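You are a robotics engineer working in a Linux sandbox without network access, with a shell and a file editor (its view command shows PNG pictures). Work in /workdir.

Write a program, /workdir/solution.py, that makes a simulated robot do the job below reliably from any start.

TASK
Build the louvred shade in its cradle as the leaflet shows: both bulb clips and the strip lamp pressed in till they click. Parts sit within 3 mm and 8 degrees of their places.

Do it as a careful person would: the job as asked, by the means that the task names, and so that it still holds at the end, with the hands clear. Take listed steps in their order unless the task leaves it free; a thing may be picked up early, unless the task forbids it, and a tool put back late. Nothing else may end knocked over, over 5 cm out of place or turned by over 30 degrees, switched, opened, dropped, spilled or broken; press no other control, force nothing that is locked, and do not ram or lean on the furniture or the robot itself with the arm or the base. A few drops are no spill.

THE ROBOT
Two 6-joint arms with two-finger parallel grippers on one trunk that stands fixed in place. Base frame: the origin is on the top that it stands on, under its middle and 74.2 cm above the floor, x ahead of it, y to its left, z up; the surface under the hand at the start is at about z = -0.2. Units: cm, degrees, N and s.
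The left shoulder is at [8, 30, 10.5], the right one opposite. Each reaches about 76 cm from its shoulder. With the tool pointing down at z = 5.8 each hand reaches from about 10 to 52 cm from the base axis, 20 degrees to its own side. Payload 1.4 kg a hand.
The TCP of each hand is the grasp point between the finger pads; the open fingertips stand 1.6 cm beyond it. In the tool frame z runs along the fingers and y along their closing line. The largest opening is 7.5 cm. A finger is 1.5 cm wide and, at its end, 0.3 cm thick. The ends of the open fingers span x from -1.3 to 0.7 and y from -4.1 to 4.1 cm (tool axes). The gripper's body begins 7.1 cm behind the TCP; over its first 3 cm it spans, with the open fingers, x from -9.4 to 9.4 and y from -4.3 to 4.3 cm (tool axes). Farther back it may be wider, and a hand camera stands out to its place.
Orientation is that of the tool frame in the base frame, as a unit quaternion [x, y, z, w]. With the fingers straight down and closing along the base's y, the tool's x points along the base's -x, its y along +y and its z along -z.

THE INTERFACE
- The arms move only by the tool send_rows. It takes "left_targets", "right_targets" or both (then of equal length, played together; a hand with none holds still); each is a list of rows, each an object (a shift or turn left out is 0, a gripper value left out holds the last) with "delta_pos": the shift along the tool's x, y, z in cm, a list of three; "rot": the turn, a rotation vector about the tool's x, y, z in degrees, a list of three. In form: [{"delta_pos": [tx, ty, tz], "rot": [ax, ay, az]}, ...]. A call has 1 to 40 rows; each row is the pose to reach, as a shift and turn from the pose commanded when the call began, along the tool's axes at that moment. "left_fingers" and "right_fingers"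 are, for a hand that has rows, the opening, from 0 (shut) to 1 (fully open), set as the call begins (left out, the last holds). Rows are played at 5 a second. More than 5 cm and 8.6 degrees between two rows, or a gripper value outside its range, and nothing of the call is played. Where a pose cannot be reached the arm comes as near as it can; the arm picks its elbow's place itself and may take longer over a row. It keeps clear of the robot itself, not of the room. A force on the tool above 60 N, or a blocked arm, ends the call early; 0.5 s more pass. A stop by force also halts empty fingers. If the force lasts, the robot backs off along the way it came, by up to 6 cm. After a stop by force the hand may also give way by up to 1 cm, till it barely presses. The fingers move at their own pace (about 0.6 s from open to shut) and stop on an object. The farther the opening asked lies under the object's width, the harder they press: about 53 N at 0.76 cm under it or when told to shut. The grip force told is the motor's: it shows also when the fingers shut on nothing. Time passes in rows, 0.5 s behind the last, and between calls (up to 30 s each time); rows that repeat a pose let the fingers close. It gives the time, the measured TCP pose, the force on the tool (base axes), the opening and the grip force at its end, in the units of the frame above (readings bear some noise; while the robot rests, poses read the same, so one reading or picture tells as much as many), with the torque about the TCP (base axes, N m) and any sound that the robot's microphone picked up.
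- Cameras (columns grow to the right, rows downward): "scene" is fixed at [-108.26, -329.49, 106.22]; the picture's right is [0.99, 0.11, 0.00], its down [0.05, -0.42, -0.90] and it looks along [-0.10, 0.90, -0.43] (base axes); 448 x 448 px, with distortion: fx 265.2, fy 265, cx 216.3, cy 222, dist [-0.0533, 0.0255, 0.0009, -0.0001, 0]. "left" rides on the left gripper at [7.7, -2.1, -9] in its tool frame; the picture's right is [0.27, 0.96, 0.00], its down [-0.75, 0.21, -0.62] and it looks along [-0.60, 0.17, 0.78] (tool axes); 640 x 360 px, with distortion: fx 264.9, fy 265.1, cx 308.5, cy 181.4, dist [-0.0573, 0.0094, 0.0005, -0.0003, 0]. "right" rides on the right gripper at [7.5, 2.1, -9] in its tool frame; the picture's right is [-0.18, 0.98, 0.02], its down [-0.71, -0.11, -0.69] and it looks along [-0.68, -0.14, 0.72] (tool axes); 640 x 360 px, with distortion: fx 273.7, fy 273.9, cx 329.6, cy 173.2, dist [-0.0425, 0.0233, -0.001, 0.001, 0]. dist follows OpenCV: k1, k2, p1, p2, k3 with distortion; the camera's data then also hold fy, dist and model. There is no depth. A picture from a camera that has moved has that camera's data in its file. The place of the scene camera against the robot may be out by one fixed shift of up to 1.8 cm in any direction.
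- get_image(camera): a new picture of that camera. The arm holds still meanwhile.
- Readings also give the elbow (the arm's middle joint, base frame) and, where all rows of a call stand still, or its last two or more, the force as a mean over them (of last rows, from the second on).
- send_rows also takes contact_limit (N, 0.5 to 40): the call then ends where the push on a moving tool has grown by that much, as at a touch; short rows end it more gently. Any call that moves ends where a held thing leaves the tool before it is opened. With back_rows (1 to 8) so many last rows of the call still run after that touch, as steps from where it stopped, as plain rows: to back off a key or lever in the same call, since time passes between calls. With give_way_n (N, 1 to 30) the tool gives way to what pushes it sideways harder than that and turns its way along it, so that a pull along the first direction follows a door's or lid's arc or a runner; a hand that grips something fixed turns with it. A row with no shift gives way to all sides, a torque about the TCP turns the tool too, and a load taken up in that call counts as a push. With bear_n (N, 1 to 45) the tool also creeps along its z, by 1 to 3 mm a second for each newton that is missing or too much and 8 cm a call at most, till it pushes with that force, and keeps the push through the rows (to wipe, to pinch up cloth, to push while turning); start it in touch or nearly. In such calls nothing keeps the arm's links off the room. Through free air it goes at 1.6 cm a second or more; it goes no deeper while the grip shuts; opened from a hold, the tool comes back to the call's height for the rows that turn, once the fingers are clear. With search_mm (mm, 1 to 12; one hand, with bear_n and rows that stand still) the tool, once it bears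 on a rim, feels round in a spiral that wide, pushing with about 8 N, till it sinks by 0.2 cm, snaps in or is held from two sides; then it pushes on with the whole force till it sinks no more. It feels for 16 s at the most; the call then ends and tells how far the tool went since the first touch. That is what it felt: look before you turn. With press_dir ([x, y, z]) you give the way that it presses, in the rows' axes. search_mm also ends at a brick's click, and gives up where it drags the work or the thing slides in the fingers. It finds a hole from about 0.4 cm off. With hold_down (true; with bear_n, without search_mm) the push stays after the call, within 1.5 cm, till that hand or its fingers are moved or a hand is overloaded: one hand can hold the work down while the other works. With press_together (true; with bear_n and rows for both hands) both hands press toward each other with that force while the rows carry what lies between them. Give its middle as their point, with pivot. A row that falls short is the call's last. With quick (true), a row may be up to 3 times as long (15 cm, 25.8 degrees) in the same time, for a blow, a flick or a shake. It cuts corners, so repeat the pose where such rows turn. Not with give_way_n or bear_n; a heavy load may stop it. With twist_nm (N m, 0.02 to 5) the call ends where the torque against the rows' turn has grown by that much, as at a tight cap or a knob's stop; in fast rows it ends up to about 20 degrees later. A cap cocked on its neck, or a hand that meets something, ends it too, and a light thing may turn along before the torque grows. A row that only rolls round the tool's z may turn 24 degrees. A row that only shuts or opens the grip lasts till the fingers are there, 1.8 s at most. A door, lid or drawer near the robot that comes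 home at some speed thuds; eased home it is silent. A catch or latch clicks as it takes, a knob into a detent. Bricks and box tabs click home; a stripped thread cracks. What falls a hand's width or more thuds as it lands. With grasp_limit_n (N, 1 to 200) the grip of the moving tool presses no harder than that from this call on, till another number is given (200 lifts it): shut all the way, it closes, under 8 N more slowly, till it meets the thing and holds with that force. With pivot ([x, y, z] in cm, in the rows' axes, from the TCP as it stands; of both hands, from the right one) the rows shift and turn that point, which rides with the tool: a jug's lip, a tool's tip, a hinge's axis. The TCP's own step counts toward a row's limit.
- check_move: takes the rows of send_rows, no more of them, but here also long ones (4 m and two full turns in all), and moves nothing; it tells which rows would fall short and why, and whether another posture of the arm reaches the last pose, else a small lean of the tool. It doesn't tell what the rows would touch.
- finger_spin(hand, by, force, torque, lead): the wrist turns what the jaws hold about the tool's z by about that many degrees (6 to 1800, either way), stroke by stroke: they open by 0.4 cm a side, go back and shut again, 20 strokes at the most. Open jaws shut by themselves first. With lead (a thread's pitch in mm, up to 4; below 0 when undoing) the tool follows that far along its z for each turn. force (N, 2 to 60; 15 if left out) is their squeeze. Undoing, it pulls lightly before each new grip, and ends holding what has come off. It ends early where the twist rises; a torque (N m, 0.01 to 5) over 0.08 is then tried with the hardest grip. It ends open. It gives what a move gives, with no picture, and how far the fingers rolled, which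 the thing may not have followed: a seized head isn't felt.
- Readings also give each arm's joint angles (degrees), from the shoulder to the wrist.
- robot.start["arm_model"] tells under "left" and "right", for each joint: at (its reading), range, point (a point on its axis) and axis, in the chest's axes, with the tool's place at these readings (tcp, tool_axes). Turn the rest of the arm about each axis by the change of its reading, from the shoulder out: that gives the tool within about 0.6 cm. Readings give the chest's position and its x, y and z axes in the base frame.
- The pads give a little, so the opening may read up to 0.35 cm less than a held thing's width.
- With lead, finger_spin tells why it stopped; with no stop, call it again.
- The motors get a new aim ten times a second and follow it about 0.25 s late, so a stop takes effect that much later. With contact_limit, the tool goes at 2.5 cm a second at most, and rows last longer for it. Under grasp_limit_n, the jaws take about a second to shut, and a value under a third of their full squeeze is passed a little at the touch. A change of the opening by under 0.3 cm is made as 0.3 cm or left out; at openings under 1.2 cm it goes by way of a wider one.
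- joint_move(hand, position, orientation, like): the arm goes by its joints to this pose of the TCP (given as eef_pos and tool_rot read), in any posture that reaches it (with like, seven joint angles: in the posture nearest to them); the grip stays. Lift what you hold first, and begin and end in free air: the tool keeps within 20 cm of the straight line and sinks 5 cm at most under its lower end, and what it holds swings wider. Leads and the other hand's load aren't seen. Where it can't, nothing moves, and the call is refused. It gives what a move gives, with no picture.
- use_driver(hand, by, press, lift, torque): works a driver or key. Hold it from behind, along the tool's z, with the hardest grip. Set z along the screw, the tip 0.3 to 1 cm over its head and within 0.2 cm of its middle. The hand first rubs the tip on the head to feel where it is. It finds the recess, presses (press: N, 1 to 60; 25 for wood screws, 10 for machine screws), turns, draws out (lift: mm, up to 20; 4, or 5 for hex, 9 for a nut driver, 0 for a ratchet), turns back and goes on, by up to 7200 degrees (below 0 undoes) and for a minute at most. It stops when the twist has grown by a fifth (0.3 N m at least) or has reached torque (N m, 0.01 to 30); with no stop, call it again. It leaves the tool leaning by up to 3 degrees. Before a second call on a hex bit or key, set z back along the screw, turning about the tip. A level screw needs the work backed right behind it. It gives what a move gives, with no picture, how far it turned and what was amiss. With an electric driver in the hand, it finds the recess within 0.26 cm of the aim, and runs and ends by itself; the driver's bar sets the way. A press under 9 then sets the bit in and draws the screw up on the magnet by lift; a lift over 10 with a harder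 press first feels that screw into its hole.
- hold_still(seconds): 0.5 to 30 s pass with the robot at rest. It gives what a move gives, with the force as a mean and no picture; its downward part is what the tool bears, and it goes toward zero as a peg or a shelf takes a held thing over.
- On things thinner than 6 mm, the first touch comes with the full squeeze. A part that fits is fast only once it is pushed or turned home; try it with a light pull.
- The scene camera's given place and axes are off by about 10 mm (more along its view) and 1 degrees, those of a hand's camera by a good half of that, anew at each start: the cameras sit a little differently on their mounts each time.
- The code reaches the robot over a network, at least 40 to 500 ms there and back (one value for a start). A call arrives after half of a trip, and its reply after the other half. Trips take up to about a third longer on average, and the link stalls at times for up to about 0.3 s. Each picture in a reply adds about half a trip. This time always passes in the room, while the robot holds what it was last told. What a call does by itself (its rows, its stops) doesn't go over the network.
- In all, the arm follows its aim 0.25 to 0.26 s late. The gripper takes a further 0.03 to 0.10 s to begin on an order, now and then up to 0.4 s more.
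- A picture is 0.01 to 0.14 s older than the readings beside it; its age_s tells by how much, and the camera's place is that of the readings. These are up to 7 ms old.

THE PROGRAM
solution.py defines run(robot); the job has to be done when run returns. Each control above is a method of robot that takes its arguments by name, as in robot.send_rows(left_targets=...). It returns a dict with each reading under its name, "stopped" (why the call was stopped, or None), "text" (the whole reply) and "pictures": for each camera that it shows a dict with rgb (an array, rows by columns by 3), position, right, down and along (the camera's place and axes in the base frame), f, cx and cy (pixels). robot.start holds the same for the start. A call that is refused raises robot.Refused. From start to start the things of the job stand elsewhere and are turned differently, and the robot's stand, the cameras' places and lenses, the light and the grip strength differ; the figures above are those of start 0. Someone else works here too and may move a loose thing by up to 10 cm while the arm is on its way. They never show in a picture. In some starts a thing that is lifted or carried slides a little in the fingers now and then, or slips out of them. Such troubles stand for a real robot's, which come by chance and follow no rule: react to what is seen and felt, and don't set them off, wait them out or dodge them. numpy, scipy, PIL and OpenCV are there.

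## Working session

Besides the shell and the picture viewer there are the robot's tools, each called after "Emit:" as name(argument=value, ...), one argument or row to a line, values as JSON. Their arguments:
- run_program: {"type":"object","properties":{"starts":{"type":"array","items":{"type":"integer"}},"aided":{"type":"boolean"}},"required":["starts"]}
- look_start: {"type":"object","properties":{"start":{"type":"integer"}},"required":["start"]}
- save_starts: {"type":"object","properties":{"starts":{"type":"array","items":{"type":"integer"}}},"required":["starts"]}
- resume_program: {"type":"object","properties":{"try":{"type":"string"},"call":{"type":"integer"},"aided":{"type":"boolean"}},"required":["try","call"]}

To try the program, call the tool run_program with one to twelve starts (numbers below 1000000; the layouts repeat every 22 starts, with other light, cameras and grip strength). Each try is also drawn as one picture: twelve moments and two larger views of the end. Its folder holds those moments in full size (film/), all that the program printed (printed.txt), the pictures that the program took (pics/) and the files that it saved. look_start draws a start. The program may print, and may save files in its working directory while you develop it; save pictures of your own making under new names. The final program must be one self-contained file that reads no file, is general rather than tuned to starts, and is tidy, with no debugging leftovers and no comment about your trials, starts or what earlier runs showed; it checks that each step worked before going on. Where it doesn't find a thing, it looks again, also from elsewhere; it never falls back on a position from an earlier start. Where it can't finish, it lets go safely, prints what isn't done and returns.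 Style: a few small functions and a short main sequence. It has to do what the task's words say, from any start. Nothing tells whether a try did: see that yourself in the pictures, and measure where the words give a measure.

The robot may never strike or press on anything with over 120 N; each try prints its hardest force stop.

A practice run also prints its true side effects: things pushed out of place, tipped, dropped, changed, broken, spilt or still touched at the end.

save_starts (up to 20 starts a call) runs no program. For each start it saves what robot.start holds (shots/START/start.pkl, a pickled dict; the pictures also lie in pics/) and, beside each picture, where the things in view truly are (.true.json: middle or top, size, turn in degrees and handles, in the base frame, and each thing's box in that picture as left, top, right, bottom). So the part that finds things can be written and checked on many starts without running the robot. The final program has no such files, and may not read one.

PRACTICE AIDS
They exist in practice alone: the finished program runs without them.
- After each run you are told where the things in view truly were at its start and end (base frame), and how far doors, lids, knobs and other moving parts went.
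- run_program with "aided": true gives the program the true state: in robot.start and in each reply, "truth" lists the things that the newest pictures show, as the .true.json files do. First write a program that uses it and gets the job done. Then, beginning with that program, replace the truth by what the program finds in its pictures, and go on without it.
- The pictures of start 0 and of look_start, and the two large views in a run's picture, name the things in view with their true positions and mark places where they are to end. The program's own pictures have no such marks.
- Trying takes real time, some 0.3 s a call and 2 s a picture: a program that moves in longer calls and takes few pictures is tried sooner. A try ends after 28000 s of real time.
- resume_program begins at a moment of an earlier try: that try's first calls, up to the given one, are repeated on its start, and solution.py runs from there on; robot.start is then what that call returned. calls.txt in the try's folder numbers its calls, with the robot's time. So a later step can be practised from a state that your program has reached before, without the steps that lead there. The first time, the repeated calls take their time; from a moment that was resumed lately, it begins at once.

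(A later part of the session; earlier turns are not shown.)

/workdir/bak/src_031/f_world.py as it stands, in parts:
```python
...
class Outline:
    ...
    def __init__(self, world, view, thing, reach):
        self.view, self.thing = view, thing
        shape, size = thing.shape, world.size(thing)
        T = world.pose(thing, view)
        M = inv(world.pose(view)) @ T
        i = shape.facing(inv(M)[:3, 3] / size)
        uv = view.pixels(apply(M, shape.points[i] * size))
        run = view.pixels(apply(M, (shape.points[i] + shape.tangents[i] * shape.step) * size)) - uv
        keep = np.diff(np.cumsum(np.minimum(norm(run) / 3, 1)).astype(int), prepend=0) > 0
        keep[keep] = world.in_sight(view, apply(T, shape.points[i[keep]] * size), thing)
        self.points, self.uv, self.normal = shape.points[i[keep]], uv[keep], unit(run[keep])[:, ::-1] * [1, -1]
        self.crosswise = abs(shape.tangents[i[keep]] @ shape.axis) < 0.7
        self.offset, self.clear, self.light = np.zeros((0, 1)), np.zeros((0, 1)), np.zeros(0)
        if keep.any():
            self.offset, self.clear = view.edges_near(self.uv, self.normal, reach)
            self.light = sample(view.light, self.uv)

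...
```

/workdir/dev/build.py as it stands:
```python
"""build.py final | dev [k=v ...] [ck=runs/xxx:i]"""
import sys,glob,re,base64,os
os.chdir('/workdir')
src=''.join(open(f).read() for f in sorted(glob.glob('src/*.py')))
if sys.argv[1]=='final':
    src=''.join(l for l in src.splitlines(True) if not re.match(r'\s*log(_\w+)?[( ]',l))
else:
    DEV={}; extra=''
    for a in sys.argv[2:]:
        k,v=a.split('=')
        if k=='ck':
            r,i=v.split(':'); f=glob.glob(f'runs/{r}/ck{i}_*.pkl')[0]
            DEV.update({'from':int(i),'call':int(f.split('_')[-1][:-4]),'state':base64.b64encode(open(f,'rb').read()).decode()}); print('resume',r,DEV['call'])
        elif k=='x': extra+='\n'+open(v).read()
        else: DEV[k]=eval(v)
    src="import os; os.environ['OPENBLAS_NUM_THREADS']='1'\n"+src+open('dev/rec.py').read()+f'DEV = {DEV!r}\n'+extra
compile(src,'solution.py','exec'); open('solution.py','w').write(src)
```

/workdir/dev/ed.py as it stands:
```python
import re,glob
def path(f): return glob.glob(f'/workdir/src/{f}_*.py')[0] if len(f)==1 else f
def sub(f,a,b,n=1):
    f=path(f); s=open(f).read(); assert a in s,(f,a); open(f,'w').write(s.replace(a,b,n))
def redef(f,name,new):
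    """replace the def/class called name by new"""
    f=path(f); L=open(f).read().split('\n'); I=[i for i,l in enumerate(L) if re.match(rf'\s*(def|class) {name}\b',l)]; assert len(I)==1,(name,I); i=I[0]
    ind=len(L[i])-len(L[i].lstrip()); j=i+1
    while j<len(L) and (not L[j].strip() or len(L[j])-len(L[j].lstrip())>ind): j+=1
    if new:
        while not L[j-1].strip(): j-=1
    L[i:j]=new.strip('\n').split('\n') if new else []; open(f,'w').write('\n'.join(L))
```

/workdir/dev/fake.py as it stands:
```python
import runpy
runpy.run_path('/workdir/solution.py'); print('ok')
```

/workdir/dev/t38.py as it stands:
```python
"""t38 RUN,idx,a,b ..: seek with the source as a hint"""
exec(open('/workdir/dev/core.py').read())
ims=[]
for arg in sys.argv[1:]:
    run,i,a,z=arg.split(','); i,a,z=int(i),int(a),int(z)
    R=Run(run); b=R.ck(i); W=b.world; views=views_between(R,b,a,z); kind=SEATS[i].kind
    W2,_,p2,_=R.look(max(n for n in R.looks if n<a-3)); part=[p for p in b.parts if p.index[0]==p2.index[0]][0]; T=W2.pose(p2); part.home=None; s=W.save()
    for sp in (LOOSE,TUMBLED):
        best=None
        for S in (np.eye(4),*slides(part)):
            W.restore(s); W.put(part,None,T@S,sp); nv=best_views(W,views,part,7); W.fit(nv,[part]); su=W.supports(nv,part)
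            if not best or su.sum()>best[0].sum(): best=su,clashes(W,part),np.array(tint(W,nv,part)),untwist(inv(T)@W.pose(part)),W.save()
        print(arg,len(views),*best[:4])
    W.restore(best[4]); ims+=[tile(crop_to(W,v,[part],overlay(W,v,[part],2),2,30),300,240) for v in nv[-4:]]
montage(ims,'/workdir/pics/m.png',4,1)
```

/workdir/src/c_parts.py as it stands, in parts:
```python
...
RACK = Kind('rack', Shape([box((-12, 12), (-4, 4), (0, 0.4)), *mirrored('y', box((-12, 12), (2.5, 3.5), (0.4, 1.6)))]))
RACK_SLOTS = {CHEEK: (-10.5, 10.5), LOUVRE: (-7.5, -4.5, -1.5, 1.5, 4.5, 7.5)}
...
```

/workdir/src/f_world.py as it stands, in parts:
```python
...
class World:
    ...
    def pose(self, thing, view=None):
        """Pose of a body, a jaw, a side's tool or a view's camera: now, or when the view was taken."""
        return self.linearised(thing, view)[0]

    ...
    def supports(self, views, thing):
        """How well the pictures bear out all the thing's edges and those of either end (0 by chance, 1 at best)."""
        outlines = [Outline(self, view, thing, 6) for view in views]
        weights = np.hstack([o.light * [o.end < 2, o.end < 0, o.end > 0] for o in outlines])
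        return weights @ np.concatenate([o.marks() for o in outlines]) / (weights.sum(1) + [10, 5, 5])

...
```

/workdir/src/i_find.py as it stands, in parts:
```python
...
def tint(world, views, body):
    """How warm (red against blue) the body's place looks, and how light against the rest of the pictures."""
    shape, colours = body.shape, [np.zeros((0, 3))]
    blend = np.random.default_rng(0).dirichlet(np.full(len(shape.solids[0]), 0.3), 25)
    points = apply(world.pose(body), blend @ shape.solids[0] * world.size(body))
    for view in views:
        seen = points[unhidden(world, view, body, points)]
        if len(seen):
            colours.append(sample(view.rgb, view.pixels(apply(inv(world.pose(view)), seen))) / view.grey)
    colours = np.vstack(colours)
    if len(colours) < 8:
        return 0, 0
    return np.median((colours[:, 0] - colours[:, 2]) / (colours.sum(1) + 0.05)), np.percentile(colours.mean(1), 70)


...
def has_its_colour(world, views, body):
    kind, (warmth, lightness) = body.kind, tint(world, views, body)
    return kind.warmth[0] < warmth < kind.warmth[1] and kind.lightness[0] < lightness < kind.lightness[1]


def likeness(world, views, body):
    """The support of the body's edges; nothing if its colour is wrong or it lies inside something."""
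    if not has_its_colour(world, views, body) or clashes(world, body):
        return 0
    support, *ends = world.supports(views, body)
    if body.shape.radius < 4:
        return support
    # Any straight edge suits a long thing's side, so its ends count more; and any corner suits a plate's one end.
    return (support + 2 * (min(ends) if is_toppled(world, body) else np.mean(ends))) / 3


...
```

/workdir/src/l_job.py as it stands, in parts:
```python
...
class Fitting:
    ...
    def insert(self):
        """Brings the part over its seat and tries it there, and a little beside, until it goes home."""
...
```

```bash
cd /workdir && python - <<'E'
import sys; sys.path.insert(0,'dev')
from ed import *
sub('i','''    """How warm (red against blue) the body's place looks, and how light against the rest of the pictures."""
''','''    """How warm (red against blue) the body's place looks, and how light its dull and its gleaming parts are."""
''')
sub('i','''        return 0, 0
    return np.median((colours[:, 0] - colours[:, 2]) / (colours.sum(1) + 0.05)), np.percentile(colours.mean(1), 70)
''','''        return 0, 0, 0
    warmth = (colours[:, 0] - colours[:, 2]) / (colours.sum(1) + 0.05)
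    return np.median(warmth), *np.percentile(colours.mean(1), (25, 70))
''')
sub('i','''    kind, (warmth, lightness) = body.kind, tint(world, views, body)
    return kind.warmth[0] < warmth < kind.warmth[1] and kind.lightness[0] < lightness < kind.lightness[1]
''','''    kind, (warmth, dull, gleam) = body.kind, tint(world, views, body)
    return kind.warmth[0] < warmth < kind.warmth[1] and gleam > kind.lightness[0] and dull < kind.lightness[1]
''')
sub('i','''        return support
    # Any''','''        return support * min(0.4 + 0.15 * len(views), 1)
    # Any''')
E
python dev/t39.py 033_start131 2 193 209 11 14.6 7.9 9.15 0.9 | head -2; cat dev/t34.py; cat src/a_geom.py | head -40
```

```text
0 1 NEAR [7.98 9.2  0.94] tilt 0 clash False like 0.27 -> [7.84 9.18 0.48] [0.51 0.44 0.41] False [-0.04  1.15  2.39]
3 2 NEAR [ 6.62 10.05  0.94] tilt 0 clash False like 0.16 -> [ 6.45 10.19  0.62] [0.22 0.01 0.11] False [-0.03  1.04  1.16]
"""t34 half n kinds: is there a way for parts that someone has moved?"""
exec(open('/workdir/dev/core.py').read())
log=lambda *a:0
RUNS={}
for r in sorted(glob.glob('/workdir/runs/02[5-8]_start*')):
    s=int(r.split('start')[-1])
    if glob.glob(r+'/ck3_*') and '027' not in r: RUNS[s%22]=os.path.basename(r)
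half,n=int(sys.argv[1]),int(sys.argv[2]); out=[]
def cases(k,n,idx):
    R=Run(RUNS[k])
    for i in idx:
        if not glob.glob(f'{R.d}/ck{i}_*'): continue
        b=R.ck(i); W=b.world; seat=SEATS[i]; rnd=np.random.default_rng(k*20+i)
        for a in b.arms: a.snags.clear(); a.barred.clear(); a.reading=a.rest; a.gap=0; W.note({**W.postures,a.side:(a.rest,a.torque,0)})
        for part in [p for p in b.parts if p.kind is seat.kind and p.parent is None and p.home is not None]:
            T0,m=W.pose(part),W.middle(part)
            if part.kind is LAMP and m[2]>1.8: continue
            for j in range(n+1):
                for _ in range(50):
                    a,d=rnd.uniform(0,6.3),rnd.uniform(6,10); T=pose(m+d*np.array([np.cos(a),np.sin(a),0]))@turn('z',rnd.uniform(-30,30))@pose(-m)@T0 if j else T0
                    S=T*np.r_[[W.scale]*3,1]
                    if all(apart(part.shape,(np.linalg.inv(W.sized_pose(o))@S)[None],o.shape,1)[0]>(0 if o.kind is FEET else .5) for o in W.located() if o is not part): break
                else: continue
                W.put(part,None,T,FLAT); yield b,part,seat,j
            W.put(part,None,T0,FLAT)
if __name__=='__main__':
  for k in sorted(RUNS)[half::2]:
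    for b,part,seat,j in cases(k,n,eval(sys.argv[3])):
        t=time.process_time(); f=Fitting(b,part,seat)
        try: f.decide(False); c=f.plan.cost
        except Trouble: c=np.inf
        m=b.world.middle(part); out.append((k,part.kind.name,j,c,m,time.process_time()-t))
        if c>130: print(k,part.kind.name,j,round(c,0),m.round(0),flush=True)
  for name in ('trough','reflector','clip','lamp'):
    o=[x for x in out if x[1]==name and x[2]]
    if o: print(name,len(o),'none',sum(x[3]==np.inf for x in o),'cpu',round(np.mean([x[5] for x in o]),1),round(max(x[5] for x in o),1))
"""Builds the louvred lampshade: trough, reflector, two clips, lamp, two cheeks, six louvres.

The arms calibrate themselves from overlapping hand-camera pictures. Solid models of the parts are
fitted to the edges in the pictures, and one filter keeps arms, cameras and parts consistent.
Units: cm, degrees, N.
"""
import collections
import contextlib
import itertools
import re

import cv2
import numpy as np
from scipy.optimize import linear_sum_assignment
from scipy.spatial import ConvexHull
from scipy.spatial.transform import Rotation


class Trouble(Exception):
    """A step did not work."""


# ---------------------------------------------------------------- poses

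def pose(p=(0, 0, 0), R=None):
    T = np.eye(4)
    T[:3, 3] = p
    if R is not None:
        T[:3, :3] = R
    return T


def shift(x=0., y=0., z=0.):
    return pose((x, y, z))


def twist(v):
    """The pose made of the shift v[:3] and the rotation vector v[3:]."""
    return pose(v[:3], cv2.Rodrigues(np.radians(v[3:]))[0])
```

```bash
cd /workdir && python dev/build.py final && awk 'length>120{print FILENAME":"FNR": "$0}' solution.py; python -m pyflakes solution.py 2>&1 | head; grep -n "log\b\|log_\|truth\|print(" solution.py; wc solution.py
```

```text
solution.py:699:         self.end = np.sign((self.points - shape.middle) @ shape.axis) * (abs(shape.tangents[i[keep]] @ shape.axis) < 0.7)
solution.py:1190:         if other.kind is RACK and body.kind in RACK_SLOTS and abs(world.pose(other)[:, 0] @ world.pose(body)[:, 0]) > 0.9:
python3.13: No module named pyflakes
1680:        print('Not fitted: ' + ', '.join(left) if left else 'The shade is built.')
1755:                print(f'{self.part.kind.name}: {trouble}')
2058:        print(f'Stopped, because {trouble}.')
  2060  13014 103631 solution.py
```

```bash
cd /workdir && python - <<'E'
import sys; sys.path.insert(0,'dev')
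from ed import *
sub('f','''        self.end = np.sign((self.points - shape.middle) @ shape.axis) * (abs(shape.tangents[i[keep]] @ shape.axis) < 0.7)
''','''        crosswise = abs(shape.tangents[i[keep]] @ shape.axis) < 0.7
        self.end = np.sign((self.points - shape.middle) @ shape.axis) * crosswise
''')
sub('f','[o.end < 2, o.end < 0, o.end > 0]','[np.ones_like(o.end), o.end < 0, o.end > 0]')
sub('i','''        if other.kind is RACK and body.kind in RACK_SLOTS and abs(world.pose(other)[:, 0] @ world.pose(body)[:, 0]) > 0.9:
            continue    # the rack's shape leaves out its slots
''','''        lined_up = abs(world.pose(other)[:, 0] @ world.pose(body)[:, 0]) > 0.9
        if other.shape is RACK.shape and body.kind in RACK_SLOTS and lined_up:
            continue    # the rack's shape leaves out its slots
''')
E
grep -n "self.rack\b\|FULL_RACK" src/*.py | head -20; python dev/t38.py 032_start130,8,483,500 | grep -v ^find; sed -n 1,40p dev/rec.py
```

```text
src/c_parts.py:101:FULL_RACK = Kind('rack', Shape(RACK.shape.solids + [solid + [x, 0, 0.41] for kind, xs in RACK_SLOTS.items()
src/l_job.py:47:        self.cradle, self.rack, self.packet = (self.world.add(kind) for kind in (CRADLE, FULL_RACK, PACKET))
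src/l_job.py:83:        if not self.find(self.rack, views, chart):
src/l_job.py:84:            self.seek(self.rack)
src/l_job.py:101:        world, spread = self.world, FLAT if body is self.rack else LOOSE
src/l_job.py:149:        self.rack.shape = RACK.shape
src/l_job.py:152:                T = world.pose(self.rack) @ scaled(shift(x, 0, 0.41), world.scale)
032_start130,8,483,500 7 [0.52 0.56 0.58] False [0.44 0.76 0.96] [-0.11 -0.65  0.14 -0.13 12.03 -0.2 ]
032_start130,8,483,500 7 [0.52 0.56 0.6 ] False [0.44 0.76 0.96] [-0.12 -0.63  0.14 -0.08 12.4  -0.19]


import pickle as _pk, time as _tm, traceback as _tb, io as _io, base64 as _b64, zlib as _zl
cv2.setNumThreads(1)
np.set_printoptions(precision=2, suppress=True, linewidth=250)
REC = None
class Recorder:
    def __init__(s, robot, n=0):
        s.r = robot; s.start = robot.start; s.Refused = robot.Refused; s.f = open('log.pkl', 'wb'); s.n = n; s.truth = []; s.out = open('log.txt', 'w'); s.views = open('looks.pkl', 'wb'); s.log('start', {}, s.start)
    def log(s, name, kw, r):
        r = dict(r); r['pictures'] = {k: {a: b for a, b in p.items() if a != 'rgb'} for k, p in (r.get('pictures') or {}).items()}
        s.truth = s.truth if name == 'get_image' and s.truth else r.get('truth') or s.truth
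        s.seen = (s.__dict__.get('seen', []) + (r.get('truth') or []))[:3000]
        _pk.dump((name, kw, r), s.f); s.f.flush()
        odd = [l for l in r['text'].split('\n') if not l.startswith(('left_', 'right_', 'chest', 'clock', 'left joints', 'right joints', 'taken', 'truth', 'stops so far', 'head'))]
        if odd and name not in ('start', 'get_image') and REC: log('  TEXT', ' | '.join(odd)[:300])
    def __getattr__(s, name):
        if name.startswith('__'): raise AttributeError(name)
        def call(**kw):
            r = getattr(s.r, name)(**kw); s.n += 1; s.log(name, kw, r); return r
        return call
def log(*a):
    t = ' '.join(f'{x:.2f}' if isinstance(x, (float, np.floating)) else '[' + ' '.join(f'{y:.2f}' if i < 3 else f'{y:.1f}' for i, y in enumerate(x)) + ']' if isinstance(x, np.ndarray) and x.ndim == 1 else str(x) for x in a)
    if REC: print(REC.n, t, file=REC.out, flush=True)
    else: print(t)
def log_found(w, b, score, least, state):
    w.restore(state); log('find', b.kind.name, score, least, w.middle(b) if b.home is not None else '')
def log_trouble(t):
    log('TROUBLE', t); DEV['troubles'] = DEV.get('troubles', 99) - 1
    if DEV['troubles'] < 0: raise SystemExit('too many troubles')
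def log_truth(f):
    tr = [t for t in REC.truth if t['name'].endswith('trough')]; ps = [t for t in REC.truth if t['name'].endswith(f.part.kind.name) or f.part.kind.name in t['name']]
    if not tr or not ps: return ''
    m = apply(inv(f.world.pose(f.world.stand)), f.world.middle(f.part)); p = min(ps, key=lambda t: norm(t['centre'] - m)); t = tr[0]
    if p is t: return f"T{t['centre']} {t['yaw']} {t['tilt']}"
    R = getattr(f.world, 'gauge', np.eye(3)) @ f.world.pose(f.base)[:3, :3]; s = f.world.scale
    d = (np.array(p['centre']) - t['centre']) @ R + [-f.seat.x * s, 0, (RIM / 2 - f.seat.z - f.part.shape.middle[2]) * s]
    return f"T({d[0]:.2f} {d[1]:.2f} {d[2]:.2f} y{(p['yaw'] - t['yaw'] + 90) % 180 - 90:.0f} t{p['tilt']})"
def overlay(world, view, things, z=1.5, g=0.6):
    im = cv2.resize(np.uint8(255 * (np.arange(256) / 255) ** g)[view.rgb], None, fx=z, fy=z, interpolation=cv2.INTER_CUBIC)
```

```bash
cd /workdir && python dev/build.py final && python dev/fake.py && cp -r src bak/src_034 && cp solution.py bak/solution_034.py
```

```text
ok
```

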